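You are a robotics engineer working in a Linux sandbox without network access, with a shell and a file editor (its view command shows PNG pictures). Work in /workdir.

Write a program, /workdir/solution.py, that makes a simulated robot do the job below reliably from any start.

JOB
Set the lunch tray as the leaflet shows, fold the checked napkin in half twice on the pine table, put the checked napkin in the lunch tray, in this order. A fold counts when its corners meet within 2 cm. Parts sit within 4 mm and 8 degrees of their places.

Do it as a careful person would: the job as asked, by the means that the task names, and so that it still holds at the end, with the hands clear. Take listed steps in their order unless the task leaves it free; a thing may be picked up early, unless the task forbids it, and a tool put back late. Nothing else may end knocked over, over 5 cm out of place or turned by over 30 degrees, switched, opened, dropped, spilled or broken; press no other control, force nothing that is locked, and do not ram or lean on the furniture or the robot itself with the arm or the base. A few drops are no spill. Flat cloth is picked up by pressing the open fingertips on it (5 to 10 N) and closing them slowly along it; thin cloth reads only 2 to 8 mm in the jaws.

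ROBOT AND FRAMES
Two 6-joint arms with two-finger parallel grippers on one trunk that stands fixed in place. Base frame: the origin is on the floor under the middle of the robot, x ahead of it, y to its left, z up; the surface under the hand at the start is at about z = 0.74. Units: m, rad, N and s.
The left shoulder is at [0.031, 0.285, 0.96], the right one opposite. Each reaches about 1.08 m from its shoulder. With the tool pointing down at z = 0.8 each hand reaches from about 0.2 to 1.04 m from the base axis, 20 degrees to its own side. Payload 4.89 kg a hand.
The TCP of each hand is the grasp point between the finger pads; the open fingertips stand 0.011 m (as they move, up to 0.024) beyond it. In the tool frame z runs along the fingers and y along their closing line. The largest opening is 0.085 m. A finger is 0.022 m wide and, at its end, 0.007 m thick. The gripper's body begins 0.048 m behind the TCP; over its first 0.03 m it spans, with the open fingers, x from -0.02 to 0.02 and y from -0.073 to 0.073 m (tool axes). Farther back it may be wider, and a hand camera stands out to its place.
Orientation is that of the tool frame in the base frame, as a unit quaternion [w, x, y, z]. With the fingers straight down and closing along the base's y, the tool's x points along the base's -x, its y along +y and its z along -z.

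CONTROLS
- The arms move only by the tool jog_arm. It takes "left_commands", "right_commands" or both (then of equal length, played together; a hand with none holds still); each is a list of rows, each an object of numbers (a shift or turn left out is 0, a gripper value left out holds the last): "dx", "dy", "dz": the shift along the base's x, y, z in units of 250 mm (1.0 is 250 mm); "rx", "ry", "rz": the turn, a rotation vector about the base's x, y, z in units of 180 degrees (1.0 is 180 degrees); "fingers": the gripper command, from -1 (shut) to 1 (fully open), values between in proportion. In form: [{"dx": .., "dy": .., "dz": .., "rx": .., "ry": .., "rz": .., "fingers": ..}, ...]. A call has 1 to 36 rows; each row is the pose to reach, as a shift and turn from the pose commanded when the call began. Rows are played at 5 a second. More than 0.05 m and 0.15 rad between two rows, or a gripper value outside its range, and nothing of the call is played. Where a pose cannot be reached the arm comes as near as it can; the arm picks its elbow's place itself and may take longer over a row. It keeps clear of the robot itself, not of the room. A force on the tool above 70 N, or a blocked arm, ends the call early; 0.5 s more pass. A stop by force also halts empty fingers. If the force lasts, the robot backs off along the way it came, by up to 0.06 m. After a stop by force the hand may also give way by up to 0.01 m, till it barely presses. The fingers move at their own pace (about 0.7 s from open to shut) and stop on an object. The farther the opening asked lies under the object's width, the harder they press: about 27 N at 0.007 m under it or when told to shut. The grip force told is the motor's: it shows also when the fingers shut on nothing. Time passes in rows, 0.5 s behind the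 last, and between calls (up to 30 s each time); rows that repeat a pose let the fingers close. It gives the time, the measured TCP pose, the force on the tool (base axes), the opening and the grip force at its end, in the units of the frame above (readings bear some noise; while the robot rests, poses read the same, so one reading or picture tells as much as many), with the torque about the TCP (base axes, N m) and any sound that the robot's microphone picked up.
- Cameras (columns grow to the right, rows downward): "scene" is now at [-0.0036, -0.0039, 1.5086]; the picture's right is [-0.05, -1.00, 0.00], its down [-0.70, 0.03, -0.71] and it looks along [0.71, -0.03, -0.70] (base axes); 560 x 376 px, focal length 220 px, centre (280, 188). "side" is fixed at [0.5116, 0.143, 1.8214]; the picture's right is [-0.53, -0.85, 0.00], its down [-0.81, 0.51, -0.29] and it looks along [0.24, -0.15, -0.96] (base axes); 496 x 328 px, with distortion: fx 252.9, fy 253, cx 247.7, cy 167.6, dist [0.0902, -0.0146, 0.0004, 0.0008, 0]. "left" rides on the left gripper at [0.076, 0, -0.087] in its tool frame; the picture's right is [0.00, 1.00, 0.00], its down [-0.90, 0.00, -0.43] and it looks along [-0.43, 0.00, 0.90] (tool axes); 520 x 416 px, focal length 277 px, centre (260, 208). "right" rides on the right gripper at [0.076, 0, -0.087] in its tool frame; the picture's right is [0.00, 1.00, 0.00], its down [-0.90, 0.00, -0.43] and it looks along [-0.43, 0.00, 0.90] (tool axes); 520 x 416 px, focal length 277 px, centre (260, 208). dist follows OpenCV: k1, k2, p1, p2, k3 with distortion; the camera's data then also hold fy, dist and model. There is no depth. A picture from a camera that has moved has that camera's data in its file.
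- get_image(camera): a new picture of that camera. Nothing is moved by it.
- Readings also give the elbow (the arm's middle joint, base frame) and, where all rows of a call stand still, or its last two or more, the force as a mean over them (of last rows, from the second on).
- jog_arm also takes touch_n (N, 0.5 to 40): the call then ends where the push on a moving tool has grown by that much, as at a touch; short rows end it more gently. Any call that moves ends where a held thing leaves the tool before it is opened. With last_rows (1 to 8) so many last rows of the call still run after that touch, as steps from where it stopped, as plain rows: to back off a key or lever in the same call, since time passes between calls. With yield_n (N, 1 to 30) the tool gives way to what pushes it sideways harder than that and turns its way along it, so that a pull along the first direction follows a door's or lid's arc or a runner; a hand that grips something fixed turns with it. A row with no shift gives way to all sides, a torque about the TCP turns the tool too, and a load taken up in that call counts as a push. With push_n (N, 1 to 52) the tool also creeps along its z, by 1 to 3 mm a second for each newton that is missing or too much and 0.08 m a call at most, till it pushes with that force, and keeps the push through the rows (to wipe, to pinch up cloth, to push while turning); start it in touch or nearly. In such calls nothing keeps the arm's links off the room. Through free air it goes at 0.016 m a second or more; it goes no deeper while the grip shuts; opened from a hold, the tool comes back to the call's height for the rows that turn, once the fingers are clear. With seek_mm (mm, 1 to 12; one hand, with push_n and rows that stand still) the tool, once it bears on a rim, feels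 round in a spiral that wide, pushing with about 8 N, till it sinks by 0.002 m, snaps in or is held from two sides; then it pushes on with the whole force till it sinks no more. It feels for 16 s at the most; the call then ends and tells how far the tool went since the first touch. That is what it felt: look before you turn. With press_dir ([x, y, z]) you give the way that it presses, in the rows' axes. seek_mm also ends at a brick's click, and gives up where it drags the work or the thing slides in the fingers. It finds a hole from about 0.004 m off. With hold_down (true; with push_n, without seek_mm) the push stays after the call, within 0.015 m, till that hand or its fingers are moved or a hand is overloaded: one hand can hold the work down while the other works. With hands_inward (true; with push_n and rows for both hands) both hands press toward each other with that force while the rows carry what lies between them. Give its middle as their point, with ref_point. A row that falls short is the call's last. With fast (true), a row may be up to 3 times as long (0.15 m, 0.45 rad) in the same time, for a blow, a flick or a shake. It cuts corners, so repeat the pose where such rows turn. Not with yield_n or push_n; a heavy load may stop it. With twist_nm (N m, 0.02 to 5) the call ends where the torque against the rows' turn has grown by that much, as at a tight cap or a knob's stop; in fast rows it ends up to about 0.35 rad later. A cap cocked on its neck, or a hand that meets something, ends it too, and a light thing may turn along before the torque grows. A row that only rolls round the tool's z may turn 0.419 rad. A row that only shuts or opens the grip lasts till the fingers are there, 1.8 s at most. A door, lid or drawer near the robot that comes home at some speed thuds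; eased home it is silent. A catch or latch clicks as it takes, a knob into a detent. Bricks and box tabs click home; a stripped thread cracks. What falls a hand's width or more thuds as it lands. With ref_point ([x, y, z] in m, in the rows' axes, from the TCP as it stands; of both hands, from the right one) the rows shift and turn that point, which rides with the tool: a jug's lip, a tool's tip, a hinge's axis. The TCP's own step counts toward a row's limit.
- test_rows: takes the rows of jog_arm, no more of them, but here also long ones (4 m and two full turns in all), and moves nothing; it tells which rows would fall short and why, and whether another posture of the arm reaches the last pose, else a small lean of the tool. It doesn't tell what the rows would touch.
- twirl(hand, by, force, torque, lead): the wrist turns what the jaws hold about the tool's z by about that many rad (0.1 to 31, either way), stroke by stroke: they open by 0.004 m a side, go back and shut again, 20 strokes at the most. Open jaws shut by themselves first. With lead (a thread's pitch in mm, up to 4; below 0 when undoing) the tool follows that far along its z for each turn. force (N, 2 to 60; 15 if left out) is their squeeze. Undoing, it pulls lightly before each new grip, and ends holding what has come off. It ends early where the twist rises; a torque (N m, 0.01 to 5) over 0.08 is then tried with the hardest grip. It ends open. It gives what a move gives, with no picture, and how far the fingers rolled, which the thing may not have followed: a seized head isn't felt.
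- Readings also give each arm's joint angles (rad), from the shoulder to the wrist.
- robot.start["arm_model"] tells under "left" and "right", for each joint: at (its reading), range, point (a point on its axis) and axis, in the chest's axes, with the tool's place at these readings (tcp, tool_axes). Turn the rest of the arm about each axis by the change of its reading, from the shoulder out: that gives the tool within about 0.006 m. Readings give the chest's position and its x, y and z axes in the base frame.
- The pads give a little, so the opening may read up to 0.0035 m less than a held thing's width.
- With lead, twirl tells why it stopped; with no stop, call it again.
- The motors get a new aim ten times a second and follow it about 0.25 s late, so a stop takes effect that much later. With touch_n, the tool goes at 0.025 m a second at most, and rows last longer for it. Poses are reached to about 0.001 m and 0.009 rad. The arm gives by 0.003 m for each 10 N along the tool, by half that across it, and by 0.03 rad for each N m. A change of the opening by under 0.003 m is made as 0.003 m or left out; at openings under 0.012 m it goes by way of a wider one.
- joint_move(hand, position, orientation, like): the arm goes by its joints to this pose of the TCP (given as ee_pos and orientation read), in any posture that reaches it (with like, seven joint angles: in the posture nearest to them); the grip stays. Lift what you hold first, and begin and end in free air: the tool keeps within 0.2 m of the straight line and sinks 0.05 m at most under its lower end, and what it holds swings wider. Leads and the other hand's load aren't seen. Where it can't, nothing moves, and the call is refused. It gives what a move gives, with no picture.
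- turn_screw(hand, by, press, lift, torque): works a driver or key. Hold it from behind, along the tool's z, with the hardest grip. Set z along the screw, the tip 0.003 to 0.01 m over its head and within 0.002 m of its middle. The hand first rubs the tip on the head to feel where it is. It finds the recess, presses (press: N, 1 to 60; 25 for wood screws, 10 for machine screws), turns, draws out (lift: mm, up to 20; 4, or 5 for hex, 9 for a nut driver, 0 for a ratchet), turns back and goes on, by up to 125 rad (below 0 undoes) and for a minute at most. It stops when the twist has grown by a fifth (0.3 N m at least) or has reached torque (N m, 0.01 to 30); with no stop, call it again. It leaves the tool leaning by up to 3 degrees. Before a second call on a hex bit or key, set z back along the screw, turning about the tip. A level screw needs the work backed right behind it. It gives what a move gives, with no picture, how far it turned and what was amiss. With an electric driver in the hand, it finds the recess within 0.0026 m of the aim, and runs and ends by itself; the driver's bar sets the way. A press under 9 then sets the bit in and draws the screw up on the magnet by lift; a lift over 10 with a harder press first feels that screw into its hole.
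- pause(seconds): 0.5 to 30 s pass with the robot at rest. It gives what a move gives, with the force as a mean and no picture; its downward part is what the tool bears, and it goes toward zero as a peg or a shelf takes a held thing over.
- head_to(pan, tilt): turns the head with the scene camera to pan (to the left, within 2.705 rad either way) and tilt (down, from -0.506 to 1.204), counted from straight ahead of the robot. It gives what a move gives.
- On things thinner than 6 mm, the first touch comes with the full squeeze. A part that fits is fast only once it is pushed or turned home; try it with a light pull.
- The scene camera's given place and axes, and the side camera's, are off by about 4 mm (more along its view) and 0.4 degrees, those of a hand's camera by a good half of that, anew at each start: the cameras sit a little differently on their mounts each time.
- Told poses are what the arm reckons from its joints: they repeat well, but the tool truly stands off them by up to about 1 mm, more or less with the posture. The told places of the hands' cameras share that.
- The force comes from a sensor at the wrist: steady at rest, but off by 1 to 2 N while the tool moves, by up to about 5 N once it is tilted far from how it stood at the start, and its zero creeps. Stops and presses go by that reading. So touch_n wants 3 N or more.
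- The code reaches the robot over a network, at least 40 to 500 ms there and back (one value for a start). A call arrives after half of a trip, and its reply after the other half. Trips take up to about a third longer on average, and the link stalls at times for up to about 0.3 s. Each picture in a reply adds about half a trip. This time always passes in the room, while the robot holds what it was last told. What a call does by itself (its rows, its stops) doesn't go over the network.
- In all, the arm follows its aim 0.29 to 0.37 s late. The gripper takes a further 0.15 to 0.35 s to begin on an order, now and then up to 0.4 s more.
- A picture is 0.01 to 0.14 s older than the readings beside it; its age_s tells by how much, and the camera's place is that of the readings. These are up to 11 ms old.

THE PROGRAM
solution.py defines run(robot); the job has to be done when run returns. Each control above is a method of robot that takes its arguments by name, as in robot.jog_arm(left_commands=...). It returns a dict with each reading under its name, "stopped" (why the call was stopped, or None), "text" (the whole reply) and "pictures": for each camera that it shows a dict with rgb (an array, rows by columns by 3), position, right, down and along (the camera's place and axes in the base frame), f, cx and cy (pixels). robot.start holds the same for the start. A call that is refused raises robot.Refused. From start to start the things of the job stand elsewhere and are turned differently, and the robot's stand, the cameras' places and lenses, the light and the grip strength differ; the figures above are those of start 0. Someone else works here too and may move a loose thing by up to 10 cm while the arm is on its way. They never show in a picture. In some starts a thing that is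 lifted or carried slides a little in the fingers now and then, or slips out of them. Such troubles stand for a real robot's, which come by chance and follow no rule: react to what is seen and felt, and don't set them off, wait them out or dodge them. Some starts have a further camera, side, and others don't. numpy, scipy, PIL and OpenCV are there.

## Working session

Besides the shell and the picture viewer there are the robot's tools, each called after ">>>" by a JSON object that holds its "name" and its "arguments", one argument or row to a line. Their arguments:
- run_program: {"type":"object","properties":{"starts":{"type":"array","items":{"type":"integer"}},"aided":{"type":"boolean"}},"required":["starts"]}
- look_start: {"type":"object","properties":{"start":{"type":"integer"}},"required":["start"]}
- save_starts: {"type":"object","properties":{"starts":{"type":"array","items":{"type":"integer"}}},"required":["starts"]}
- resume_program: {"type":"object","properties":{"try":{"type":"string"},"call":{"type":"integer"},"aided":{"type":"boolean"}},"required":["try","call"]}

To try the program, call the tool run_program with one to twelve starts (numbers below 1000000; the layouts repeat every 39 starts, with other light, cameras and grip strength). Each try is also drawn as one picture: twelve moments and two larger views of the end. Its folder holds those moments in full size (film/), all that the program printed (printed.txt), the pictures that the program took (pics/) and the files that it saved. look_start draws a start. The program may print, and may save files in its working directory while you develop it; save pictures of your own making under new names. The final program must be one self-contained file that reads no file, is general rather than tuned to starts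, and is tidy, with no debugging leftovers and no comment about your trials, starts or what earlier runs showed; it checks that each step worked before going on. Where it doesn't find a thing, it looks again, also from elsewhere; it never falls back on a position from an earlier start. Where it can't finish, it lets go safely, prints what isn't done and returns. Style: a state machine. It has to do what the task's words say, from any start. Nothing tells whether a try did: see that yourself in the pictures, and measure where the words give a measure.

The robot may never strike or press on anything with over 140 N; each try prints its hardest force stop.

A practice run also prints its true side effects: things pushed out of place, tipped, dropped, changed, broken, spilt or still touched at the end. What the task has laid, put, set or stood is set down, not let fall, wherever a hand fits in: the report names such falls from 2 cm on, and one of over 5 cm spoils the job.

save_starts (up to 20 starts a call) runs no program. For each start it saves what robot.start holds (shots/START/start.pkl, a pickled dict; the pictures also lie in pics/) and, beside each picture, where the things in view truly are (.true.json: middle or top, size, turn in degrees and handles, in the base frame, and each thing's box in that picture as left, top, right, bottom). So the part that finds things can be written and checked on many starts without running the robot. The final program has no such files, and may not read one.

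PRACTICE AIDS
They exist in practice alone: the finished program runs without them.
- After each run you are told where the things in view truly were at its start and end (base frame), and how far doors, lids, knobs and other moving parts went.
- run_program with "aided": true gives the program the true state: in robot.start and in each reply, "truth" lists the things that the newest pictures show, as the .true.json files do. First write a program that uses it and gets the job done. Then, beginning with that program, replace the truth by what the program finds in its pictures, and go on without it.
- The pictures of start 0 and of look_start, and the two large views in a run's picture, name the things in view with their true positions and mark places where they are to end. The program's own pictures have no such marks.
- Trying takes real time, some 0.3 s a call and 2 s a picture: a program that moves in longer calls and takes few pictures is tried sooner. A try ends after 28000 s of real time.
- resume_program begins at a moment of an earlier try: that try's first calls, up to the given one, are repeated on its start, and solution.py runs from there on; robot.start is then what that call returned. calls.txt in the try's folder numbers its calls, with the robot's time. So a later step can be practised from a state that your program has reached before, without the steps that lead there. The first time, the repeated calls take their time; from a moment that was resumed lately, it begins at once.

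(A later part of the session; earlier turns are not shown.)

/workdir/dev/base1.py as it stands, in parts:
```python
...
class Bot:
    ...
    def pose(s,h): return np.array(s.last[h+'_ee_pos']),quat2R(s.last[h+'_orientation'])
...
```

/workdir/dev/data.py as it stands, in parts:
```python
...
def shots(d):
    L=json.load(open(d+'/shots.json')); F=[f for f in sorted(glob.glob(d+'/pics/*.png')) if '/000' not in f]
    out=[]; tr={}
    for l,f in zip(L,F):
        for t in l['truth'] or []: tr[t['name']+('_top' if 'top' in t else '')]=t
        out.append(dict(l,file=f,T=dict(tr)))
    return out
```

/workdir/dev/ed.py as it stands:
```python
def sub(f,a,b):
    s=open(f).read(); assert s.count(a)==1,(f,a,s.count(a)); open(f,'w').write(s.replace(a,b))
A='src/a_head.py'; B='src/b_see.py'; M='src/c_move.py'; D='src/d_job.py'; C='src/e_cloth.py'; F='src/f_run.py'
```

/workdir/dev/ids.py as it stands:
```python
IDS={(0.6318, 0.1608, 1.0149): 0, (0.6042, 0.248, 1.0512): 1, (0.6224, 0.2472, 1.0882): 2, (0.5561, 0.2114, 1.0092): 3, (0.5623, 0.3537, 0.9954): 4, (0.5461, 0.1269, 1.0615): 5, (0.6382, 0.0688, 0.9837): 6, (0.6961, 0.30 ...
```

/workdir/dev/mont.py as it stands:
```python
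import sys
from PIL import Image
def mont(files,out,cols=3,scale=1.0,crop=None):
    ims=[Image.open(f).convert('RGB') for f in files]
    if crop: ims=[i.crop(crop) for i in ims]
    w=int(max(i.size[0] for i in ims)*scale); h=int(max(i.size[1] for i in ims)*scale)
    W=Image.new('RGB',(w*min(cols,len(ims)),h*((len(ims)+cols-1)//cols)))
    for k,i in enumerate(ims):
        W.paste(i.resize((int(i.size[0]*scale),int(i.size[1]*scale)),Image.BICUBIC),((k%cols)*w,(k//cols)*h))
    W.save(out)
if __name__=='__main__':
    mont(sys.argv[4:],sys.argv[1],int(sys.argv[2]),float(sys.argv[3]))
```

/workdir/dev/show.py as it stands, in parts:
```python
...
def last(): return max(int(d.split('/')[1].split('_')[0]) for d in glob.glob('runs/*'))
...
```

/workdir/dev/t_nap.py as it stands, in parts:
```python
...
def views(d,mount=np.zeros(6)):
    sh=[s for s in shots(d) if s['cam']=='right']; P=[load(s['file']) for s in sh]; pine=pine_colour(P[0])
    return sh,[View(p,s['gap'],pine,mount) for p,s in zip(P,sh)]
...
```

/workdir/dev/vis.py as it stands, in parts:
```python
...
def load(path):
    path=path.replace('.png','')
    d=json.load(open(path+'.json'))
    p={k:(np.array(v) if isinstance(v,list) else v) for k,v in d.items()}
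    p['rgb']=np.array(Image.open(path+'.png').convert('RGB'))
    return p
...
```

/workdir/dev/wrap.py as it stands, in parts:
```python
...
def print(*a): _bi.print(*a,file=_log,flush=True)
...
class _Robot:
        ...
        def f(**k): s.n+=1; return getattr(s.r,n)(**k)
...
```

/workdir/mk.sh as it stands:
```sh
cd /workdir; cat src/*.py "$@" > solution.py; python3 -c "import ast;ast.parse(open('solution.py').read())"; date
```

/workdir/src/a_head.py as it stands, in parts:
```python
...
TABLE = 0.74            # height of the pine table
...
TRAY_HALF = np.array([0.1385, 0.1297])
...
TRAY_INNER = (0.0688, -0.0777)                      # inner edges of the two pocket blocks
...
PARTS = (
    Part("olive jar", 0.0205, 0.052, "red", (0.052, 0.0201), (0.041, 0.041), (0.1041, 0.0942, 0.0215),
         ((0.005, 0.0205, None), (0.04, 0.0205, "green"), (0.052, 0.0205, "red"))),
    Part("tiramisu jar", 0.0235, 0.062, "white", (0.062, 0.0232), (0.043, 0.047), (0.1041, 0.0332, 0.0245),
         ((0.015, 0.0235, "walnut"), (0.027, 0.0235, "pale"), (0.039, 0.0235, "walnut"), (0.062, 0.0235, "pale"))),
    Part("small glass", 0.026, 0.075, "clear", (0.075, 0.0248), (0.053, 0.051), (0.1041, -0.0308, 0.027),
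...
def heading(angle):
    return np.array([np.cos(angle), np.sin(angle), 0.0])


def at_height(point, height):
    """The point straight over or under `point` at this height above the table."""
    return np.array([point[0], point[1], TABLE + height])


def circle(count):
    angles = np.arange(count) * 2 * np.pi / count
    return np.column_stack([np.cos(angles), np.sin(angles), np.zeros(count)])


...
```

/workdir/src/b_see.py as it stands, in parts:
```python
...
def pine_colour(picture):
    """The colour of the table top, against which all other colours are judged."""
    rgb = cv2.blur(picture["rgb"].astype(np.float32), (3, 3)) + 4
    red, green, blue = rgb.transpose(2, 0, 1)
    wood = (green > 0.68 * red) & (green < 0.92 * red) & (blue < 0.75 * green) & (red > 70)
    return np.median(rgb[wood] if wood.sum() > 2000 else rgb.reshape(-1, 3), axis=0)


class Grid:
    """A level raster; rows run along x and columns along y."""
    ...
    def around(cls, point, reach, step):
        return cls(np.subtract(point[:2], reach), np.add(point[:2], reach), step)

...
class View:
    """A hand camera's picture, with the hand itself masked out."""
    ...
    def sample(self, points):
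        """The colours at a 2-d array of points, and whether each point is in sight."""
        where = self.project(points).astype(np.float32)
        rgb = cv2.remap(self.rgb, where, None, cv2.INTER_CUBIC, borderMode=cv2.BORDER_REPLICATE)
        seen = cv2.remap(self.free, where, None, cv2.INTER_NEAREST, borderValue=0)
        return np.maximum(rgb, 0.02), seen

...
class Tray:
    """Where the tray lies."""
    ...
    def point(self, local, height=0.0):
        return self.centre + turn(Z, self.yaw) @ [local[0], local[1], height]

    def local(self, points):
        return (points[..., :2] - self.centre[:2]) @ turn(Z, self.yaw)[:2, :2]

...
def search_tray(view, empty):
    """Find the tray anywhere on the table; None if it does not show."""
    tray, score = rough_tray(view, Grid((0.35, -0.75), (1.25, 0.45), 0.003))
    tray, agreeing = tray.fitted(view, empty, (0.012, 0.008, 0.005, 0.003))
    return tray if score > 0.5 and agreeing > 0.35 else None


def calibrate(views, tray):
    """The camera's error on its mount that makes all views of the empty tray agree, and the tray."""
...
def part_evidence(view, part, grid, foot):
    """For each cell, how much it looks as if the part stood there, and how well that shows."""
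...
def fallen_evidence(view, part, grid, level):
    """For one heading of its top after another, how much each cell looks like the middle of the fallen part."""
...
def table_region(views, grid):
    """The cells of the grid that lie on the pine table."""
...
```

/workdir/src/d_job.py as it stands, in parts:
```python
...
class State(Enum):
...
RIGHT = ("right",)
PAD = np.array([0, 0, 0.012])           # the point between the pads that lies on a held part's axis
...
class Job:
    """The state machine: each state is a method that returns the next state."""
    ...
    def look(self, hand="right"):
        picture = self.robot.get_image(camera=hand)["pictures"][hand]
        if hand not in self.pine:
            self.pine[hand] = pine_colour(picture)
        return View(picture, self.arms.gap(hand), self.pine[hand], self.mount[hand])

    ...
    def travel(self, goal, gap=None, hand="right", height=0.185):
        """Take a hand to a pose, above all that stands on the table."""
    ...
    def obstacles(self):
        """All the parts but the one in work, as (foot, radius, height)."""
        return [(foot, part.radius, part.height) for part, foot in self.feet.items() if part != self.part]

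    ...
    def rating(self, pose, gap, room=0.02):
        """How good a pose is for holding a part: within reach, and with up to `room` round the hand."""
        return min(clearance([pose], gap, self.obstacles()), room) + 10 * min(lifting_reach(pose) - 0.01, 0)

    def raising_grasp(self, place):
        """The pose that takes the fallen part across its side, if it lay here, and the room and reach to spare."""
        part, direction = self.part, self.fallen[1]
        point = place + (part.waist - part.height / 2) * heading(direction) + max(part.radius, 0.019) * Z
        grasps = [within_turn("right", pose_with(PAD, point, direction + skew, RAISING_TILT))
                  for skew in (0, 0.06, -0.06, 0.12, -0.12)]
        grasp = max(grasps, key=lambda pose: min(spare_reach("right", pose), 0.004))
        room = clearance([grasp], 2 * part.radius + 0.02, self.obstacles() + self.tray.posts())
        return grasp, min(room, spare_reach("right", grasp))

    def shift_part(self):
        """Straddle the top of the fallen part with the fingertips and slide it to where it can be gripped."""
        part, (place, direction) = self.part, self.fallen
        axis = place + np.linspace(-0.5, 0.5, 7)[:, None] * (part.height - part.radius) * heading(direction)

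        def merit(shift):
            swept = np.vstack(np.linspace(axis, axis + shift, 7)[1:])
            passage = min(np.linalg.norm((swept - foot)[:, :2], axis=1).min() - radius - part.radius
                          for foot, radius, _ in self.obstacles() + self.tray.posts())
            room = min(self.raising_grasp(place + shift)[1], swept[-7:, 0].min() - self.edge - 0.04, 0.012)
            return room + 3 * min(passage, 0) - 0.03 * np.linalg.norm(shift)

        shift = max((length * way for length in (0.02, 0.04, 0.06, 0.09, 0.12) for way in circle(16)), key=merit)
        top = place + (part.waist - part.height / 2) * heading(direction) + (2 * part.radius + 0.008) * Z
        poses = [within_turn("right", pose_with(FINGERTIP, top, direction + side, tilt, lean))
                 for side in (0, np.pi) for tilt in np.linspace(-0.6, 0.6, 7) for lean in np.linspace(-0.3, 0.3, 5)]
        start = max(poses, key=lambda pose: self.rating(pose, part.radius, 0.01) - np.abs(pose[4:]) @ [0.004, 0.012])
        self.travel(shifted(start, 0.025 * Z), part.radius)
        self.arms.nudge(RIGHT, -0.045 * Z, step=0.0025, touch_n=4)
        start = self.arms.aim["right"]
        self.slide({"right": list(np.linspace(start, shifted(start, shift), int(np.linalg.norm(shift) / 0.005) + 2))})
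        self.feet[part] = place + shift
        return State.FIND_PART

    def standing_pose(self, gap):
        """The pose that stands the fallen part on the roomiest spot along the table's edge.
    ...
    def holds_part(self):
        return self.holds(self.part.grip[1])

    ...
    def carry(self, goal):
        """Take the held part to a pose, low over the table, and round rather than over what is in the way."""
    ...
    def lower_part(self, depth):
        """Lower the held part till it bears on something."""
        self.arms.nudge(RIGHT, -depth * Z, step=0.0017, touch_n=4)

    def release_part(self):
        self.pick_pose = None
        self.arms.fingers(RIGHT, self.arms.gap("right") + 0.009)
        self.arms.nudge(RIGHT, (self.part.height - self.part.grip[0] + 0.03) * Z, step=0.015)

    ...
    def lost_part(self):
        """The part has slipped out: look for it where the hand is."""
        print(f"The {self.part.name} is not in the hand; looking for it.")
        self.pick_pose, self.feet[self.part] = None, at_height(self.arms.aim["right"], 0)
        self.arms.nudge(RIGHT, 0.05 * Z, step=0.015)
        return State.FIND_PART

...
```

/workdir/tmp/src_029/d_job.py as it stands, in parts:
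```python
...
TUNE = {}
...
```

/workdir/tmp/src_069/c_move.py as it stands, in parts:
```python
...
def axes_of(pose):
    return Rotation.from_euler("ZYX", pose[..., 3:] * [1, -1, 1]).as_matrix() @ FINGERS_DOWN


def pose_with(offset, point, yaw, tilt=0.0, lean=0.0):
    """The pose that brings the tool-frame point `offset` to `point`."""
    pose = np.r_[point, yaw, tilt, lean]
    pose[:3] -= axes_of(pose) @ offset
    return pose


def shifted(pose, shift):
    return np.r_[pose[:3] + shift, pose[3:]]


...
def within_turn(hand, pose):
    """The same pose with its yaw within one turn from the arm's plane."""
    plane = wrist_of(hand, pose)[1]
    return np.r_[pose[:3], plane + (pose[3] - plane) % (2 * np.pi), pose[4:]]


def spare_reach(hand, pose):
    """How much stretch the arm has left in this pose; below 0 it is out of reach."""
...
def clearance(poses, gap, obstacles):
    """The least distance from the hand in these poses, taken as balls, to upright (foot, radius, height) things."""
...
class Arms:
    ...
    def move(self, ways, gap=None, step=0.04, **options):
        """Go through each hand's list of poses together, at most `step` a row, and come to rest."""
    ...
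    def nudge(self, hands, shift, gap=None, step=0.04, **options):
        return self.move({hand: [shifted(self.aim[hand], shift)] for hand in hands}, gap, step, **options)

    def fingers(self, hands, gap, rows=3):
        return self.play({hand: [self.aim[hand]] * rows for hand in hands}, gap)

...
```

```bash
cd /workdir && L=runs/073_start3048/log.txt; grep "STATE\|Stopped\|CRASH\|^The" $L | tr '\n' ';' | cut -c1-2500; echo; awk '/STATE FIND_PART/{c++} c>=1 && c<=2' $L | cut -c1-220 | head -60
```

```text
STATE SURVEY ;STATE NEXT_PART ;STATE PICK_PART olive jar;STATE NEXT_PART olive jar;STATE PICK_PART tiramisu jar;STATE NEXT_PART tiramisu jar;STATE PICK_PART small glass;STATE NEXT_PART small glass;STATE FIND_PART lemonade bottle;The lemonade bottle has fallen over.;STATE SHIFT_PART lemonade bottle;STATE FIND_PART lemonade bottle;The lemonade bottle has fallen over.;STATE SHIFT_PART lemonade bottle;STATE FIND_PART lemonade bottle;The lemonade bottle has fallen over.;STATE RAISE_PART lemonade bottle;STATE PICK_PART lemonade bottle;STATE SEAT_PART lemonade bottle;STATE CHECK_PART lemonade bottle;STATE NEXT_PART lemonade bottle;STATE FIND_PART salt cellar;STATE PICK_PART salt cellar;STATE FIND_PART salt cellar;The salt cellar has fallen over.;STATE RAISE_PART salt cellar;STATE PICK_PART salt cellar;STATE SEAT_PART salt cellar;STATE CHECK_PART salt cellar;STATE NEXT_PART salt cellar;STATE PICK_PART pepper pot;STATE SEAT_PART pepper pot;STATE CHECK_PART pepper pot;STATE NEXT_PART pepper pot;STATE CHECK_TRAY ;STATE NEXT_PART ;STATE FIND_NAPKIN ;STATE FIRST_FOLD ;STATE FIND_NAPKIN ;STATE SECOND_FOLD ;STATE FIND_NAPKIN ;STATE TURN_NAPKIN ;STATE FIND_NAPKIN ;STATE CARRY_NAPKIN ;STATE CHECK_NAPKIN ;STATE CHECK_TRAY ;STATE NEXT_PART ;

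STATE FIND_PART lemonade bottle
  #30 t224 r9 [0.9036, -0.2904, 1.0285] F[0.0, -0.5, 0.0] g0.0851  
  #31 picture right
    search_fallen [ 0.8975 -0.4006  0.74  ] 3.1416
  #32 t231 r5 [0.8868, -0.4069, 0.9312] F[-0.4, 0.2, 0.8] g0.0851  
  #33 picture right
    search_fallen [ 0.8975 -0.4066  0.74  ] 3.1416
The lemonade bottle has fallen over.
STATE SHIFT_PART lemonade bottle
  #34 t240 r28 [0.9165, -0.4068, 0.8441] F[-0.2, 0.1, 1.3] g0.0240  
  #35 t244 r19 [0.9165, -0.4068, 0.8067] F[-1.4, 0.0, 1.1] g0.0240 {'touch_n': 4} STOP stopped in row 17 (right hand): the force on the tool changed by as much as was asked; the
  #36 t245 r1 [0.9165, -0.4068, 0.8068] F[-1.2, -0.7, 0.9] g0.0240  
  #37 t247 r8 [0.9165, -0.4065, 0.8066] F[-1.0, 0.2, 3.3] g0.0240 {'push_n': 3.5, 'press_dir': [0, 0, -1]} 
  #38 t250 r11 [0.9015, -0.4439, 0.8104] F[1.2, -0.1, 3.2] g0.0240 {'push_n': 3.5, 'press_dir': [0, 0, -1]} 
  #39 t253 r8 [0.901, -0.4438, 0.9091] F[-0.6, 0.7, 0.5] g0.0240  
STATE FIND_PART lemonade bottle
  #40 t259 r28 [0.7923, -0.4454, 1.0283] F[-0.7, -0.4, 0.3] g0.0851  
  #41 picture right
    search_fallen [ 0.8922 -0.4235  0.74  ] 3.1416
  #42 t266 r5 [0.8816, -0.4276, 0.932] F[-0.7, -0.9, 0.3] g0.0851  
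  #43 picture right
    search_fallen [ 0.8882 -0.4255  0.74  ] 3.1416
The lemonade bottle has fallen over.
STATE SHIFT_PART lemonade bottle
  #44 t274 r28 [0.9073, -0.4259, 0.8448] F[-0.9, -1.1, 0.7] g0.0240  
  #45 t278 r19 [0.9072, -0.4257, 0.8079] F[-0.4, 0.4, 2.3] g0.0240 {'touch_n': 4} STOP stopped in row 17 (right hand): the force on the tool changed by as much as was asked; the
  #46 t279 r1 [0.9072, -0.4256, 0.808] F[-0.4, 0.2, 1.8] g0.0240  
  #47 t282 r8 [0.9073, -0.4255, 0.8077] F[-0.2, 0.3, 4.5] g0.0240 {'push_n': 3.5, 'press_dir': [0, 0, -1]} 
  #48 t284 r7 [0.8938, -0.4402, 0.8099] F[2.4, 0.7, 5.1] g0.0240 {'push_n': 3.5, 'press_dir': [0, 0, -1]} 
  #49 t286 r8 [0.8934, -0.4399, 0.9082] F[0.3, 0.2, 0.5] g0.0240  
```

```bash
cd /workdir && python3 - <<'E'
import sys; sys.path.insert(0,'dev')
from ed import *
sub(D, '''        start = max(poses, key=lambda pose: self.rating(pose, part.radius, 0.01) - np.abs(pose[4:]) @ [0.004, 0.012])
        self.travel(shifted(start, 0.025 * Z), part.radius)
        self.arms.nudge(RIGHT, -0.045 * Z, step=0.0025, touch_n=4)
''', '''        gap = 2 * part.radius - 0.015
        start = max(poses, key=lambda pose: self.rating(pose, gap, 0.01) - np.abs(pose[4:]) @ [0.004, 0.012])
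        self.travel(shifted(start, 0.025 * Z), gap)
        self.arms.nudge(RIGHT, -0.05 * Z, step=0.0025, touch_n=4)
''')
sub(D, "return grasp, min(room, spare_reach(\"right\", grasp))", "return grasp, min(room + 0.004, spare_reach(\"right\", grasp))")
E
cat > dev/wall.py <<'E'

# ---- development: lay each part against a wall of the tray, to practise the recovery
import random as _rnd
_LAID=set()
def _lay_seat(self):
    part=self.part
    if part.name in _LAID or PARTS.index(part) not in TUNE.get('which',range(6)): return _seat0(self)
    _LAID.add(part.name)
    _rnd.seed(int(1e4*self.robot.start['left_ee_pos'][0])*10+PARTS.index(part)+TUNE.get('seed',0))
    r,h=part.radius,part.height
    for _ in range(200):
        kind=_rnd.choice(['right','right','near','in right','in far','in near','corner'])
        skew=_rnd.choice([0,0,_rnd.uniform(-0.6,0.6)]); flip=_rnd.choice([0,np.pi]); u=_rnd.uniform(-1,1)
        d=r*np.cos(skew)+h/2*abs(np.sin(skew))+0.002
        loc,direction={'right':((0.09*u,-TRAY_HALF[1]-d),0),'near':((-TRAY_HALF[0]-d,0.08*u),np.pi/2),
          'in right':((-0.03+0.02*u,TRAY_INNER[1]+d),0),'in far':((TRAY_INNER[0]-d,0.02+0.02*u),np.pi/2),
          'in near':((-TRAY_HALF[0]+0.008+d,0.02+0.02*u),np.pi/2),'corner':((TRAY_INNER[0]-h/2-0.004-r*abs(np.sin(skew)),TRAY_INNER[1]+d),0)}[kind]
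        direction=direction+skew+flip
        place=self.tray.point(loc,0.006 if kind.startswith(('in','co')) else 0)
        self.fallen=(place,direction)
        g=self.raising_grasp(at_height(place,0.046-max(r,0.019)))[0]
        ax=place+np.linspace(-0.5,0.5,7)[:,None]*h*heading(direction)
        if spare_reach('right',g)>0.004 and clearance([g],2*r+0.02,self.obstacles())>0.008 and all(np.linalg.norm((ax-f)[:,:2],axis=1).min()>q+r+0.008 for f,q,_ in self.obstacles()): break
    stand=self.standing_pose(2*r+0.02); foot=at_height(stand[:3]+axes_of(stand)@PAD,0)
    now=self.arms.aim['right']; goal=pose_with(PAD,foot+part.grip[0]*Z,*now[3:]); goal=within_turn('right',goal)
    self.carry(goal); self.arms.move({'right':[shifted(goal,0.012*Z)]},step=0.015)
    if not self.holds_part(): return self.lost_part()
    self.lower_part(0.02); self.release_part(); self.look()
    c=np.array(TRUTH[part.name]['centre']); stand=shifted(stand,at_height(c,0)-foot)
    self.travel(shifted(stand,(h+0.0)*Z),2*r+0.02,height=0.23); self.arms.move({'right':[shifted(stand,0.003*Z)]},step=0.01,touch_n=8)
    self.arms.fingers(RIGHT,0.0)
    self.travel(shifted(g,0.02*Z),height=0.21); self.arms.move({'right':[g]},step=0.004,touch_n=5)
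    self.arms.fingers(RIGHT,2*r+0.008)
    res=self.lost_part(); self.look(); t=TRUTH[part.name]
    print('LAID',part.name,kind,'dir %.2f'%direction,'want',np.round(loc,3),'is',self.tray.local(np.array(t['centre'])).round(3),t['centre'][2],t['tilt'])
    return res
_seat0=Job.seat_part; Job.seat_part=_lay_seat
Job.find_napkin=lambda self: State.DONE
E
cat > dev/t_wall.py <<'E'
import sys,glob
for d in sorted(sum((glob.glob('runs/%s_*'%r) for r in sys.argv[1:]),[])):
    print('==',d); out=''; last=''
    for l in open(d+'/log.txt'):
        l=l.strip()
        if l.startswith('LAID'): out+='\n'+l+'\n    '
        elif l.startswith('search_fallen'): last=l
        elif l.startswith('STATE'):
            s=l.split()[1].split('_')[0]
            if s in('SHIFT','RAISE'):
                v=last.replace('[',' ').replace(']',' ').split()[1:]
                out+='%s(%d %d %.1f) '%(s,1000*float(v[0]),1000*float(v[1]),float(v[3]))
            elif s!='NEXT': out+=s.lower()+' '
        elif l.startswith(('Stopped','CRASH')): out+='\n'+l[:100]
    print(out)
E
sh mk.sh dev/wrap.py dev/ids.py dev/wall.py
```

```text
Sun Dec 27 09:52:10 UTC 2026
```

>>> {"name": "run_program", "arguments": {
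  "starts": [1,6,19,30],
  "aided": true
}}

```text
start 1: the program ran to its end; ended at 1047 s after 453 calls; force stops 0; side effects: none; picture: runs/074_start1/film.png
truly, at the start (base frame, m): olive jar middle [0.554, -0.02, 0.766], turned -29.0 degrees; tiramisu jar middle [0.531, 0.063, 0.771], turned 170.0 degrees; small glass middle [0.855, -0.295, 0.777], turned 55.0 degrees; lemonade bottle middle [0.617, -0.249, 0.809], turned 132.0 degrees; salt cellar middle [0.57, -0.083, 0.768], turned 156.0 degrees; pepper pot middle [0.534, -0.156, 0.768], turned 136.0 degrees; checked napkin middle [0.714, 0.37, 0.74], its own corners [[0.578, 0.563, 0.741], [0.525, 0.244, 0.741], [0.843, 0.185, 0.741], [0.895, 0.504, 0.741]], 100% lying open; pine table top [0.842, 0.18, 0.74], turned -90.0 degrees; lunch tray top [0.713, -0.023, 0.746], turned -90.0 degrees; lunch tray middle [0.744, -0.045, 0.754], turned -90.0 degrees
truly, at the end (base frame, m): olive jar middle [0.848, 0.048, 0.772], turned -13.0 degrees; tiramisu jar middle [0.848, -0.013, 0.777], turned -132.0 degrees; small glass middle [0.849, -0.076, 0.783], turned 112.0 degrees; lemonade bottle middle [0.849, -0.14, 0.815], turned 120.0 degrees; salt cellar middle [0.749, -0.149, 0.774], turned 46.0 degrees; pepper pot middle [0.67, -0.15, 0.774], turned 147.0 degrees; checked napkin middle [0.714, 0.37, 0.74], its own corners [[0.578, 0.563, 0.741], [0.525, 0.244, 0.741], [0.843, 0.185, 0.741], [0.895, 0.504, 0.741]], 100% lying open; pine table top [0.842, 0.18, 0.74], turned -90.0 degrees; lunch tray top [0.713, -0.023, 0.746], turned -90.0 degrees; lunch tray middle [0.744, -0.045, 0.754], turned -90.0 degrees; leaflet middle [1.001, 0.078, 0.873], turned -92.0 degrees

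start 6: the program ran to its end; ended at 282 s after 107 calls; force stops 0; side effects: none; picture: runs/074_start6/film.png
truly, at the start (base frame, m): olive jar middle [0.689, -0.285, 0.766], turned -69.0 degrees; tiramisu jar middle [0.698, -0.13, 0.771], turned -162.0 degrees; small glass middle [0.704, -0.372, 0.777], turned -97.0 degrees; lemonade bottle middle [1.004, -0.46, 0.809], turned 180.0 degrees; salt cellar middle [0.878, -0.46, 0.768], turned 176.0 degrees; pepper pot middle [0.69, -0.464, 0.768], turned -78.0 degrees; checked napkin middle [0.842, 0.132, 0.74], its own corners [[0.652, 0.272, 0.741], [0.701, -0.047, 0.741], [1.021, -0.005, 0.741], [0.972, 0.315, 0.741]], 100% lying open; pine table top [0.992, -0.02, 0.74], turned -90.0 degrees; lunch tray top [0.863, -0.223, 0.746], turned -90.0 degrees; lunch tray middle [0.894, -0.245, 0.754], turned -90.0 degrees
truly, at the end (base frame, m): olive jar middle [0.998, -0.151, 0.772], turned -63.0 degrees; tiramisu jar middle [0.937, -0.247, 0.769], turned -177.0 degrees; small glass middle [0.704, -0.372, 0.777], turned -97.0 degrees; lemonade bottle middle [1.004, -0.46, 0.809], turned 180.0 degrees; salt cellar middle [0.878, -0.46, 0.768], turned 176.0 degrees; pepper pot middle [0.69, -0.464, 0.768], turned -78.0 degrees; checked napkin middle [0.842, 0.132, 0.74], its own corners [[0.652, 0.272, 0.741], [0.701, -0.047, 0.741], [1.021, -0.005, 0.741], [0.972, 0.315, 0.741]], 100% lying open; pine table top [0.992, -0.02, 0.74], turned -90.0 degrees; lunch tray top [0.863, -0.223, 0.746], turned -90.0 degrees

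start 19: the program ran to its end; ended at 410 s after 158 calls; force stops 0; side effects: none; picture: runs/074_start19/film.png
truly, at the start (base frame, m): olive jar middle [0.649, -0.255, 0.766], turned 39.0 degrees; tiramisu jar middle [0.643, -0.132, 0.771], turned -28.0 degrees; small glass middle [0.771, -0.328, 0.777], turned 178.0 degrees; lemonade bottle middle [0.874, -0.414, 0.809], turned -91.0 degrees; salt cellar middle [0.753, -0.405, 0.768], turned -141.0 degrees; pepper pot middle [0.666, -0.332, 0.768], turned -118.0 degrees; checked napkin middle [0.844, 0.235, 0.74], its own corners [[0.653, 0.374, 0.741], [0.705, 0.055, 0.741], [1.025, 0.102, 0.741], [0.972, 0.42, 0.741]], 100% lying open; pine table top [0.942, 0.08, 0.74], turned -90.0 degrees; lunch tray top [0.813, -0.123, 0.746], turned -90.0 degrees
truly, at the end (base frame, m): olive jar middle [0.949, -0.051, 0.772], turned 163.0 degrees; tiramisu jar middle [0.949, -0.113, 0.777], turned 48.0 degrees; small glass middle [0.918, -0.307, 0.766], turned -94.0 degrees; lemonade bottle middle [0.874, -0.414, 0.809], turned -91.0 degrees; salt cellar middle [0.753, -0.405, 0.768], turned -141.0 degrees; pepper pot middle [0.666, -0.332, 0.768], turned -118.0 degrees; checked napkin middle [0.844, 0.235, 0.74], its own corners [[0.653, 0.374, 0.741], [0.705, 0.055, 0.741], [1.025, 0.102, 0.741], [0.972, 0.42, 0.741]], 100% lying open; pine table top [0.942, 0.08, 0.74], turned -90.0 degrees; lunch tray top [0.813, -0.123, 0.746], turned -90.0 degrees

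start 30: the program ran to its end; ended at 948 s after 369 calls; force stops 0; side effects: none; picture: runs/074_start30/film.png
truly, at the start (base frame, m): olive jar middle [0.607, -0.153, 0.766], turned -106.0 degrees; tiramisu jar middle [0.584, -0.238, 0.771], turned 163.0 degrees; small glass middle [0.678, -0.473, 0.777], turned -105.0 degrees; lemonade bottle middle [0.818, -0.486, 0.809], turned 110.0 degrees; salt cellar middle [0.626, -0.371, 0.768], turned 4.0 degrees; pepper pot middle [0.908, -0.375, 0.768], turned 63.0 degrees; checked napkin middle [0.769, 0.175, 0.74], its own corners [[0.546, 0.252, 0.741], [0.688, -0.038, 0.741], [0.981, 0.099, 0.741], [0.838, 0.389, 0.741]], 100% lying open; pine table top [0.892, 0.03, 0.74], turned -90.0 degrees; lunch tray top [0.763, -0.173, 0.746], turned -90.0 degrees; lunch tray middle [0.794, -0.195, 0.754], turned -90.0 degrees
truly, at the end (base frame, m): olive jar middle [0.898, -0.101, 0.772], turned -90.0 degrees; tiramisu jar middle [0.899, -0.162, 0.777], turned -53.0 degrees; small glass middle [0.899, -0.225, 0.783], turned 22.0 degrees; lemonade bottle middle [0.898, -0.288, 0.815], turned 125.0 degrees; salt cellar middle [0.8, -0.299, 0.774], turned 80.0 degrees; pepper pot middle [0.72, -0.299, 0.774], turned 79.0 degrees; checked napkin middle [0.769, 0.175, 0.74], its own corners [[0.546, 0.252, 0.741], [0.688, -0.038, 0.741], [0.981, 0.099, 0.741], [0.838, 0.389, 0.741]], 100% lying open; pine table top [0.892, 0.03, 0.74], turned -90.0 degrees; lunch tray top [0.763, -0.173, 0.746], turned -90.0 degrees; lunch tray middle [0.794, -0.195, 0.754], turned -90.0 degrees
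```

```bash
cd /workdir && python3 dev/t_wall.py 074
```

```text
== runs/074_start1
survey pick 
LAID olive jar in far dir 4.71 want [0.046 0.015] is [0.045 0.022] 0.767 90
    find SHIFT(788 -25 4.7) find RAISE(753 -12 4.7) pick seat check pick 
LAID tiramisu jar in near dir 0.98 want [-0.092  0.033] is [-0.097  0.015] 0.769 90
    find SHIFT(651 -21 4.2) find RAISE(663 -27 1.0) pick seat check pick 
LAID small glass in right dir 2.94 want [-0.042 -0.043] is [-0.041 -0.047] 0.771 90
    find SHIFT(847 -71 1.3) find SHIFT(705 -89 2.9) find pick find RAISE(726 -60 3.1) pick seat check pick 
LAID lemonade bottle right dir 3.14 want [-0.082 -0.156] is [-0.076 -0.156] 0.764 90
    find SHIFT(670 -197 3.1) find RAISE(661 -224 3.2) pick seat check pick 
LAID salt cellar in near dir 4.79 want [-0.111  0.031] is [-0.112  0.036] 0.761 91
    find SHIFT(634 -8 4.8) find RAISE(658 -8 4.7) pick seat check pick 
LAID pepper pot in right dir 2.68 want [-0.046 -0.05 ] is [-0.041 -0.052] 0.761 91
    find SHIFT(702 -96 2.6) find RAISE(704 -78 2.6) pick seat check check 
== runs/074_start19
survey pick 
LAID olive jar right dir 3.14 want [ 0.08  -0.152] is [-0.192 -0.33 ] 0.761 90
    find RAISE(654 -476 4.9) pick seat check pick 
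LAID tiramisu jar near dir 1.57 want [-0.164  0.069] is [-0.163  0.061] 0.764 90
    find SHIFT(682 -81 1.6) find RAISE(653 -68 1.6) pick seat check pick 
LAID small glass right dir 3.14 want [ 0.075 -0.158] is [ 0.073 -0.163] 0.766 90
    find 
Stopped: the small glass was not found.  Not done: stand the small glass in its pocket; stand the le
== runs/074_start30
survey pick 
LAID olive jar in right dir 0.00 want [-0.029 -0.055] is [-0.034 -0.048] 0.766 90
    find SHIFT(762 -242 6.1) find RAISE(788 -214 6.2) pick seat check pick 
LAID tiramisu jar corner dir 0.00 want [ 0.034 -0.052] is [ 0.027 -0.052] 0.77 90
    find SHIFT(825 -245 6.2) find RAISE(793 -204 3.0) pick seat find pick seat check pick 
LAID small glass near dir 4.71 want [-0.166 -0.078] is [-0.184 -0.093] 0.766 90
    find pick find SHIFT(612 -288 4.6) find RAISE(592 -280 4.6) pick seat check pick find pick seat check pick 
LAID salt cellar near dir 4.21 want [-0.167 -0.029] is [-0.167 -0.011] 0.754 92
    find SHIFT(629 -205 4.5) find RAISE(603 -177 4.5) pick seat check pick 
LAID pepper pot near dir 4.87 want [-0.16  -0.033] is [-0.161 -0.027] 0.754 92
    find SHIFT(634 -221 4.7) find RAISE(605 -193 4.7) pick seat check check 
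== runs/074_start6
survey pick 
LAID olive jar corner dir 3.60 want [ 0.03  -0.046] is [ 0.037 -0.043] 0.767 90
    find SHIFT(927 -288 3.7) find RAISE(919 -270 3.7) pick seat check pick 
LAID tiramisu jar in far dir 1.57 want [0.043 0.004] is [ 0.044 -0.003] 0.769 90
    find 
Stopped: the tiramisu jar was not found.  Not done: stand the tiramisu jar in its pocket; stand the 
```

```bash
cd /workdir && cat dev/data.py | head -60; sed -n 1,60p dev/t_ly5.py; for s in 19 6; do L=runs/074_start$s/log.txt; tac $L | awk '{print} /^LAID/{exit}' | tac | cut -c1-160 | head -30; ls runs/074_start$s/pics | grep png | tail -9 | tr '\n' ' '; done
```

```text
import json,glob,numpy as np
from vis import load
def shots(d):
    L=json.load(open(d+'/shots.json')); F=[f for f in sorted(glob.glob(d+'/pics/*.png')) if '/000' not in f]
    out=[]; tr={}
    for l,f in zip(L,F):
        for t in l['truth'] or []: tr[t['name']+('_top' if 'top' in t else '')]=t
        out.append(dict(l,file=f,T=dict(tr)))
    return out
import sys,time; sys.path.insert(0,'dev')
from t_nap import *
src=open('src/b_see.py').read(); a=src.index('def search_fallen'); b=src.index('def measure_part')
exec(src[a:b].replace('return found','return found,best'))
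part=PARTS[2]
for d in ('runs/046_start0','runs/046_start1','runs/046_start8'):
    sh,V=views(d); T=search_tray(V[0],PARTS); m,T=calibrate(V[:5],T)
    for s,v in zip(sh,V):
        if not s['tag'].startswith('FIND_PART small'): continue
        v.remount(m); c=np.array(s['T'][part.name]['centre']); t0=time.time()
        g=Grid.around(v.origin,0.22,0.002); f,bb=search_fallen(v,part,g,T,table_region([v],g))
        print(d[-6:],s['n'],'h%.1f'%(v.origin[2]-TABLE),f and ((f[0]-c)*1000,np.degrees(f[1]).round()),'%.2f %.1fs'%(bb,time.time()-t0))
LAID small glass right dir 3.14 want [ 0.075 -0.158] is [ 0.073 -0.163] 0.766 90
STATE FIND_PART small glass
  #143 t366 r31 [0.8249, -0.3091, 1.0284] F[-0.3, 0.1, -0.6] g0.0851  
  #144 picture right
    search_fallen None
    search_part None
  #145 t371 r7 [0.5896, -0.2589, 1.0279] F[-0.3, 0.2, 0.0] g0.0851  
  #146 picture right
    search_fallen None
    search_part None
  #147 t377 r8 [0.7887, -0.4223, 1.0284] F[-1.0, 0.9, 0.8] g0.0851  
  #148 picture right
    search_fallen None
    search_part None
  #149 t384 r13 [0.5967, 0.0003, 1.0287] F[-1.0, -0.3, -0.1] g0.0851  
  #150 picture right
    search_fallen None
    search_part None
  #151 t389 r7 [0.7719, -0.1337, 1.0283] F[-0.7, 0.0, 0.3] g0.0851  
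  #152 picture right
    search_fallen None
    search_part None
  #153 t397 r12 [0.5196, -0.4931, 1.0291] F[-0.2, 0.4, 0.8] g0.0851  
  #154 picture right
    search_fallen None
    search_part None
  #155 t404 r19 [0.6594, 0.1768, 1.0281] F[-0.8, -0.2, 0.2] g0.0851  
  #156 picture right
    search_fallen None
    search_part None
165_right.png 176_right.png 178_right.png 180_right.png 183_right.png 185_right.png 187_right.png 189_right.png 192_right.png LAID tiramisu jar in far dir 1.57 want [0.043 0.004] is [ 0.044 -0.003] 0.769 90
STATE FIND_PART tiramisu jar
  #90 t223 r21 [0.8471, -0.2452, 1.0284] F[-0.9, 0.4, 1.2] g0.0847  
  #91 picture right
    search_fallen [ 0.9362 -0.247   0.746 ] 1.5708
  #92 t229 r5 [0.8559, -0.3311, 0.9316] F[-0.9, 0.6, 1.0] g0.0847  
  #93 picture right
    search_fallen None
    search_part None
  #94 t233 r9 [0.5903, -0.2598, 1.0286] F[-0.4, 0.5, 0.9] g0.0847  
  #95 picture right
    search_fallen None
    search_part None
  #96 t241 r8 [0.7894, -0.4225, 1.0282] F[-1.2, -0.1, 0.8] g0.0847  
  #97 picture right
    search_fallen None
    search_part None
  #98 t249 r13 [0.5964, -0.0003, 1.0285] F[-0.3, -0.4, 0.7] g0.0847  
  #99 picture right
    search_fallen None
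    search_part None
  #100 t256 r7 [0.7724, -0.1341, 1.0282] F[-1.0, 0.0, 0.4] g0.0847  
  #101 picture right
    search_fallen None
    search_part None
  #102 t266 r12 [0.5195, -0.4937, 1.0287] F[-0.9, 0.1, 1.2] g0.0847  
  #103 picture right
    search_fallen None
    search_part None
  #104 t276 r19 [0.6606, 0.176, 1.0287] F[0.0, -0.8, 0.1] g0.0847  
115_right.png 117_right.png 119_right.png 122_right.png 124_right.png 127_right.png 129_right.png 132_right.png 134_right.png 
```

```bash
cd /workdir && cat dev/t_nap.py | head -30; cat dev/vis.py | head -20; python3 - <<'E'
import sys; sys.path.insert(0,'dev')
from data import shots
from mont import mont
F=[]
for d,ns in (('runs/074_start19',(144,146,148)),('runs/074_start6',(91,93,101))):
    F+=[s['file'] for s in shots(d) if s['n'] in ns]
mont(F,'tmp/mw.png',3,1.0)
E
```

```text
import sys,glob,time; sys.path.insert(0,'dev')
exec(open('src/a_head.py').read()+open('src/b_see.py').read())
from data import *
from PIL import Image
np.set_printoptions(precision=1,suppress=True,linewidth=200)
def views(d,mount=np.zeros(6)):
    sh=[s for s in shots(d) if s['cam']=='right']; P=[load(s['file']) for s in sh]; pine=pine_colour(P[0])
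    return sh,[View(p,s['gap'],pine,mount) for p,s in zip(P,sh)]
def draw(v,o):
    im=v.picture['rgb'].copy()
    if o is not None: cv2.polylines(im,[v.project(o+0.002*Z).round().astype(np.int32)],True,(0,255,255))
    return im
if __name__=='__main__':
    for d in sorted(glob.glob('runs/022_*')):
        sh,V=views(d); T=search_tray(V[0],PARTS); m,T=calibrate(V[:5],T)
        print(d[-4:],'%.1f'%(1000*(near_edge(V[:5])-sh[3]['T']['pine table_top']['top'][0]+0.355)),(T.centre-np.array(sh[3]['T']['pine table_top']['top'])+[0.098,0.225,0])*1000)
    ims=[]
    for d in sorted(glob.glob('runs/020_*')):
        sh,V=views(d); t=time.time(); o=napkin_outline(V[1]); S=Sheet(o); print((S.corners-sh[1]['T']['checked napkin']['own_corners'])[:,:2].ravel()*1000,S.length,S.width,S.filled,time.time()-t); ims.append(draw(V[1],o))
    Image.fromarray(np.hstack(ims)).save('tmp/a.png')
import numpy as np, json, cv2
from PIL import Image
def load(path):
    path=path.replace('.png','')
    d=json.load(open(path+'.json'))
    p={k:(np.array(v) if isinstance(v,list) else v) for k,v in d.items()}
    p['rgb']=np.array(Image.open(path+'.png').convert('RGB'))
    return p
def project(p,X):
    X=np.asarray(X,float)-p['position']
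    z=X@p['along']
    return np.stack([p['cx']+p['f']*(X@p['right'])/z,p['cy']+p['f']*(X@p['down'])/z],-1)
def unproject(p,uv,z):
    uv=np.asarray(uv,float)
    d=p['along']+((uv[...,0:1]-p['cx'])*p['right']+(uv[...,1:2]-p['cy'])*p['down'])/p['f']
    return p['position']+d*((z-p['position'][2])/d[...,2:3])
def ortho(p,c,half,res,z,off=0.5):
    n=int(2*half/res)
    a=half-(np.arange(n)+0.5)*res
    X=np.stack([c[0]+a[:,None]+0*a[None,:],c[1]+a[None,:]+0*a[:,None],np.full((n,n),z)],-1)
```

View /workdir/tmp/mw.png

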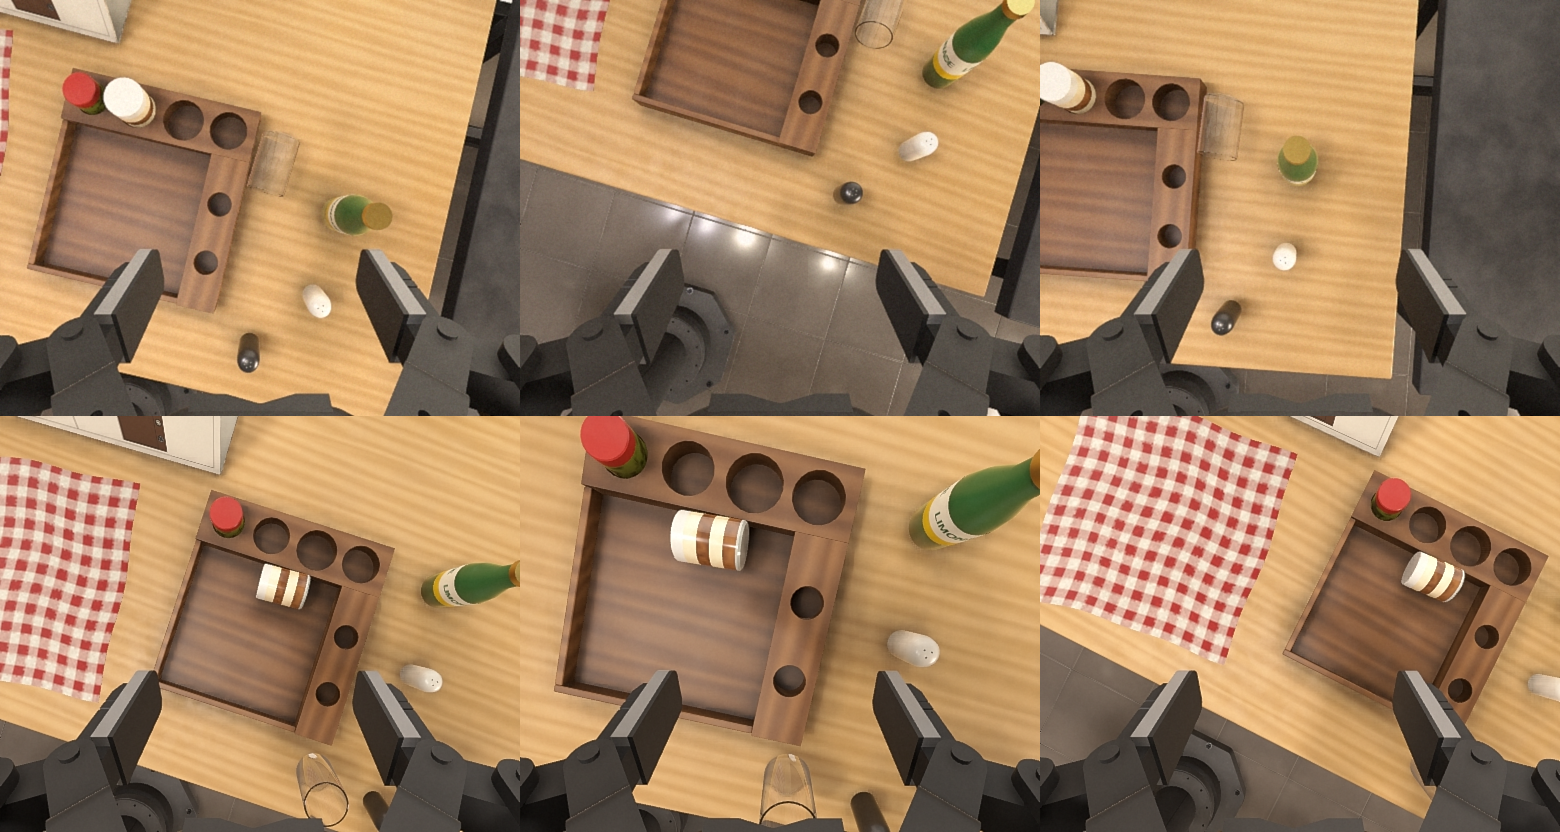

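```bash
cd /workdir && grep -l "STATE FIND_PART" runs/*/log.txt | sed 's/.log.txt//' | tr '\n' ' '; cat > dev/t_ly6.py <<'E'
import sys,time,pickle; sys.path.insert(0,'dev')
from t_nap import *
# collect all search pictures with the truth
D=[]
for d in sorted(f[:-8] for f in glob.glob('runs/*/log.txt') if 'STATE FIND_PART' in open(f).read()):
    if int(d[5:8])<40 or not glob.glob(d+'/shots.json'): continue
    try:
        sh,V=views(d)
        if not sh[0]['truth'] or not sh[0]['tag'].startswith('SURVEY'): continue
        T=search_tray(V[0],PARTS); m,T=calibrate(V[:5],T)
    except Exception as e: print(d,'skip',repr(e)[:60]); continue
    for s,v in zip(sh,V):
        if s['tag'].startswith('FIND_PART'):
            name=s['tag'][10:]
            if name in s['T']: D.append(dict(d=d,n=s['n'],file=s['file'],gap=s['gap'],pine=pine_colour(V[0].picture),m=m,tray=(T.centre,T.yaw),name=name,T=s['T'],inview=any(t['name']==name for t in s['truth'] or [])))
pickle.dump(D,open('tmp/ly.pkl','wb'))
from collections import Counter
print(Counter((x['name'],x['T'][x['name']]['tilt']>45) for x in D))
E
python3 dev/t_ly6.py
```

```text
runs/022_start1012 runs/022_start1031 runs/022_start1040 runs/022_start1041 runs/022_start1043 runs/022_start1044 runs/022_start1045 runs/034_start2001 runs/035_start2008 runs/035_start2009 runs/035_start2012 runs/043_start2020 runs/043_start2021 runs/043_start2023 runs/043_start2025 runs/044_start0 runs/044_start1 runs/044_start2 runs/044_start3 runs/044_start4 runs/044_start5 runs/045_start10 runs/045_start11 runs/046_start0 runs/046_start1 runs/046_start6 runs/046_start8 runs/048_start0 runs/048_start1 runs/048_start6 runs/048_start8 runs/050_start2030 runs/072_start3048 runs/073_start3048 runs/074_start1 runs/074_start19 runs/074_start30 runs/074_start6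 Counter({('small glass', True): 66, ('lemonade bottle', True): 42, ('tiramisu jar', False): 32, ('tiramisu jar', True): 31, ('olive jar', True): 27, ('salt cellar', True): 27, ('olive jar', False): 25, ('pepper pot', True): 14, ('lemonade bottle', False): 14, ('salt cellar', False): 11, ('small glass', False): 2})
```

```bash
cd /workdir && cat > dev/t_ly7.py <<'E'
import sys,time,pickle; sys.path.insert(0,'dev')
from t_nap import *
D=pickle.load(open('tmp/ly.pkl','rb'))
def mk(x):
    v=View(load(x['file']),x['gap'],x['pine'],x['m']); T=Tray(*x['tray']); part=next(p for p in PARTS if p.name==x['name'])
    return v,T,part,np.array(x['T'][x['name']]['centre'])
if __name__=='__main__':
  for x in D:
    if (x['d'],x['n']) in (('runs/074_start6',91),('runs/074_start6',93),('runs/074_start6',101),('runs/074_start19',144),('runs/074_start19',148)):
        v,T,part,c=mk(x)
        for reach in (0.1,0.22):
            g=Grid.around(c,reach,0.002); allowed=table_region([v],g); near=np.linalg.norm(g.xy-c[:2],axis=2)<0.01
            ground=T.ground(g.xy,part); lv=T.ground(c[None,:2],part)[0]
            up=cv2.dilate(sum(part_evidence(v,part,g,l)[0]*(ground==l) for l in np.unique(ground)),np.ones((31,31)))
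            best=max((float((s*near).max()),round(d,2)) for d,s in fallen_evidence(v,part,g,lv))
            print(x['d'],x['n'],reach,'allowed',allowed[near].mean(),'level',lv,'upright %.2f'%up[near].max(),best)
E
python3 dev/t_ly7.py
```

```text
runs/074_start19 144 0.1 allowed 1.0 level 0.0 upright 0.19 (0.16165120899677277, np.float64(2.97))
runs/074_start19 144 0.22 allowed 1.0 level 0.0 upright 0.19 (0.16165120899677277, np.float64(2.97))
runs/074_start19 148 0.1 allowed 1.0 level 0.0 upright 0.41 (0.18688559532165527, np.float64(3.05))
runs/074_start19 148 0.22 allowed 1.0 level 0.0 upright 0.41 (0.18688559532165527, np.float64(3.05))
runs/074_start6 91 0.1 allowed 1.0 level 0.006 upright 0.51 (0.732581615447998, np.float64(1.57))
runs/074_start6 91 0.22 allowed 1.0 level 0.006 upright 0.51 (0.732581615447998, np.float64(1.57))
runs/074_start6 93 0.1 allowed 1.0 level 0.006 upright 0.52 (0.5447620153427124, np.float64(1.66))
runs/074_start6 93 0.22 allowed 1.0 level 0.006 upright 0.52 (0.5447620153427124, np.float64(1.66))
runs/074_start6 101 0.1 allowed 1.0 level 0.006 upright 0.66 (0.6183989644050598, np.float64(1.57))
runs/074_start6 101 0.22 allowed 1.0 level 0.006 upright 0.66 (0.6183989644050598, np.float64(1.57))
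```

```bash
cd /workdir && cat > dev/t_ly8.py <<'E'
from t_ly7 import *
from multiprocessing import Pool
def f(x):
    v,T,part,c=mk(x); t=x['T'][x['name']]
    g=Grid.around(v.origin,0.22,0.002); allowed=table_region([v],g); dist=np.linalg.norm(g.xy-c[:2],axis=2)
    for n,o in x['T'].items():
        if n!=x['name'] and n in [p.name for p in PARTS] and np.abs(T.local(np.array(o['centre']))-next(p for p in PARTS if p.name==n).pocket[:2]).max()<0.004:
            allowed&=np.linalg.norm(g.xy-o['centre'][:2],axis=2)>next(p for p in PARTS if p.name==n).radius+0.01
    ground=T.ground(g.xy,part)
    up=cv2.dilate(sum(part_evidence(v,part,g,l)[0]*(ground==l) for l in np.unique(ground)),np.ones((31,31)))
    S=np.zeros(dist.shape)
    for l in np.unique(ground):
        for d,s in fallen_evidence(v,part,g,l): S=np.maximum(S,s*(ground==l)*allowed)
    near=dist<0.012; far=dist>0.04
    seen=v.sample(c[None,None,:]+0.03*circle(12)[None])[1].min()
    i=np.unravel_index(np.argmax(S*far),S.shape)
    return dict(d=x['d'][5:],n=x['n'],name=x['name'],tilt=t['tilt'],z=c[2],h=v.origin[2]-TABLE,off=np.linalg.norm(v.origin[:2]-c[:2]),seen=seen,true=(S*near).max(),up=(up*near).max(),false=S[i],fup=up[i],mid=(S*~near*~far).max())
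if __name__=='__main__':
    R=Pool(2).map(f,D,chunksize=4); pickle.dump(R,open('tmp/ly_res.pkl','wb'))
    for name in [p.name for p in PARTS]:
        L=[r for r in R if r['name']==name]
        F=[r for r in L if r['tilt']>45 and r['seen'] and r['off']<0.2]; U=[r for r in L if r['tilt']<45 and r['seen'] and r['off']<0.2]
        print(name)
        for h in (0.4,0.3): print('  fallen h%.1f true/up:'%h,' '.join('%d/%d'%(100*r['true'],100*r['up']) for r in sorted(F,key=lambda r:r['true']) if abs(r['h']-h)<0.03))
        print('  upright fallen/up:',' '.join('%d/%d'%(100*max(r['true'],r['mid']),100*r['up']) for r in sorted(U,key=lambda r:-r['true'])))
        print('  false:',' '.join('%d/%d'%(100*r['false'],100*r['fup']) for r in sorted(L,key=lambda r:-r['false'])[:12]))
E
cd /workdir && time PYTHONPATH=dev OMP_NUM_THREADS=1 python3 dev/t_ly8.py
```

```text
Traceback (most recent call last):
  File "/workdir/dev/t_ly8.py", line 1, in <module>
    from t_ly7 import *
  File "/workdir/dev/t_ly7.py", line 2, in <module>
    from t_nap import *
  File "/workdir/dev/t_nap.py", line 2, in <module>
    exec(open('src/a_head.py').read()+open('src/b_see.py').read())
    ~~~~^^^^^^^^^^^^^^^^^^^^^^^^^^^^^^^^^^^^^^^^^^^^^^^^^^^^^^^^^^
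  File "<string>", line 12, in <module>
ModuleNotFoundError: No module named 'cv2'

real	0m0.077s
user	0m0.066s
sys	0m0.006s
```

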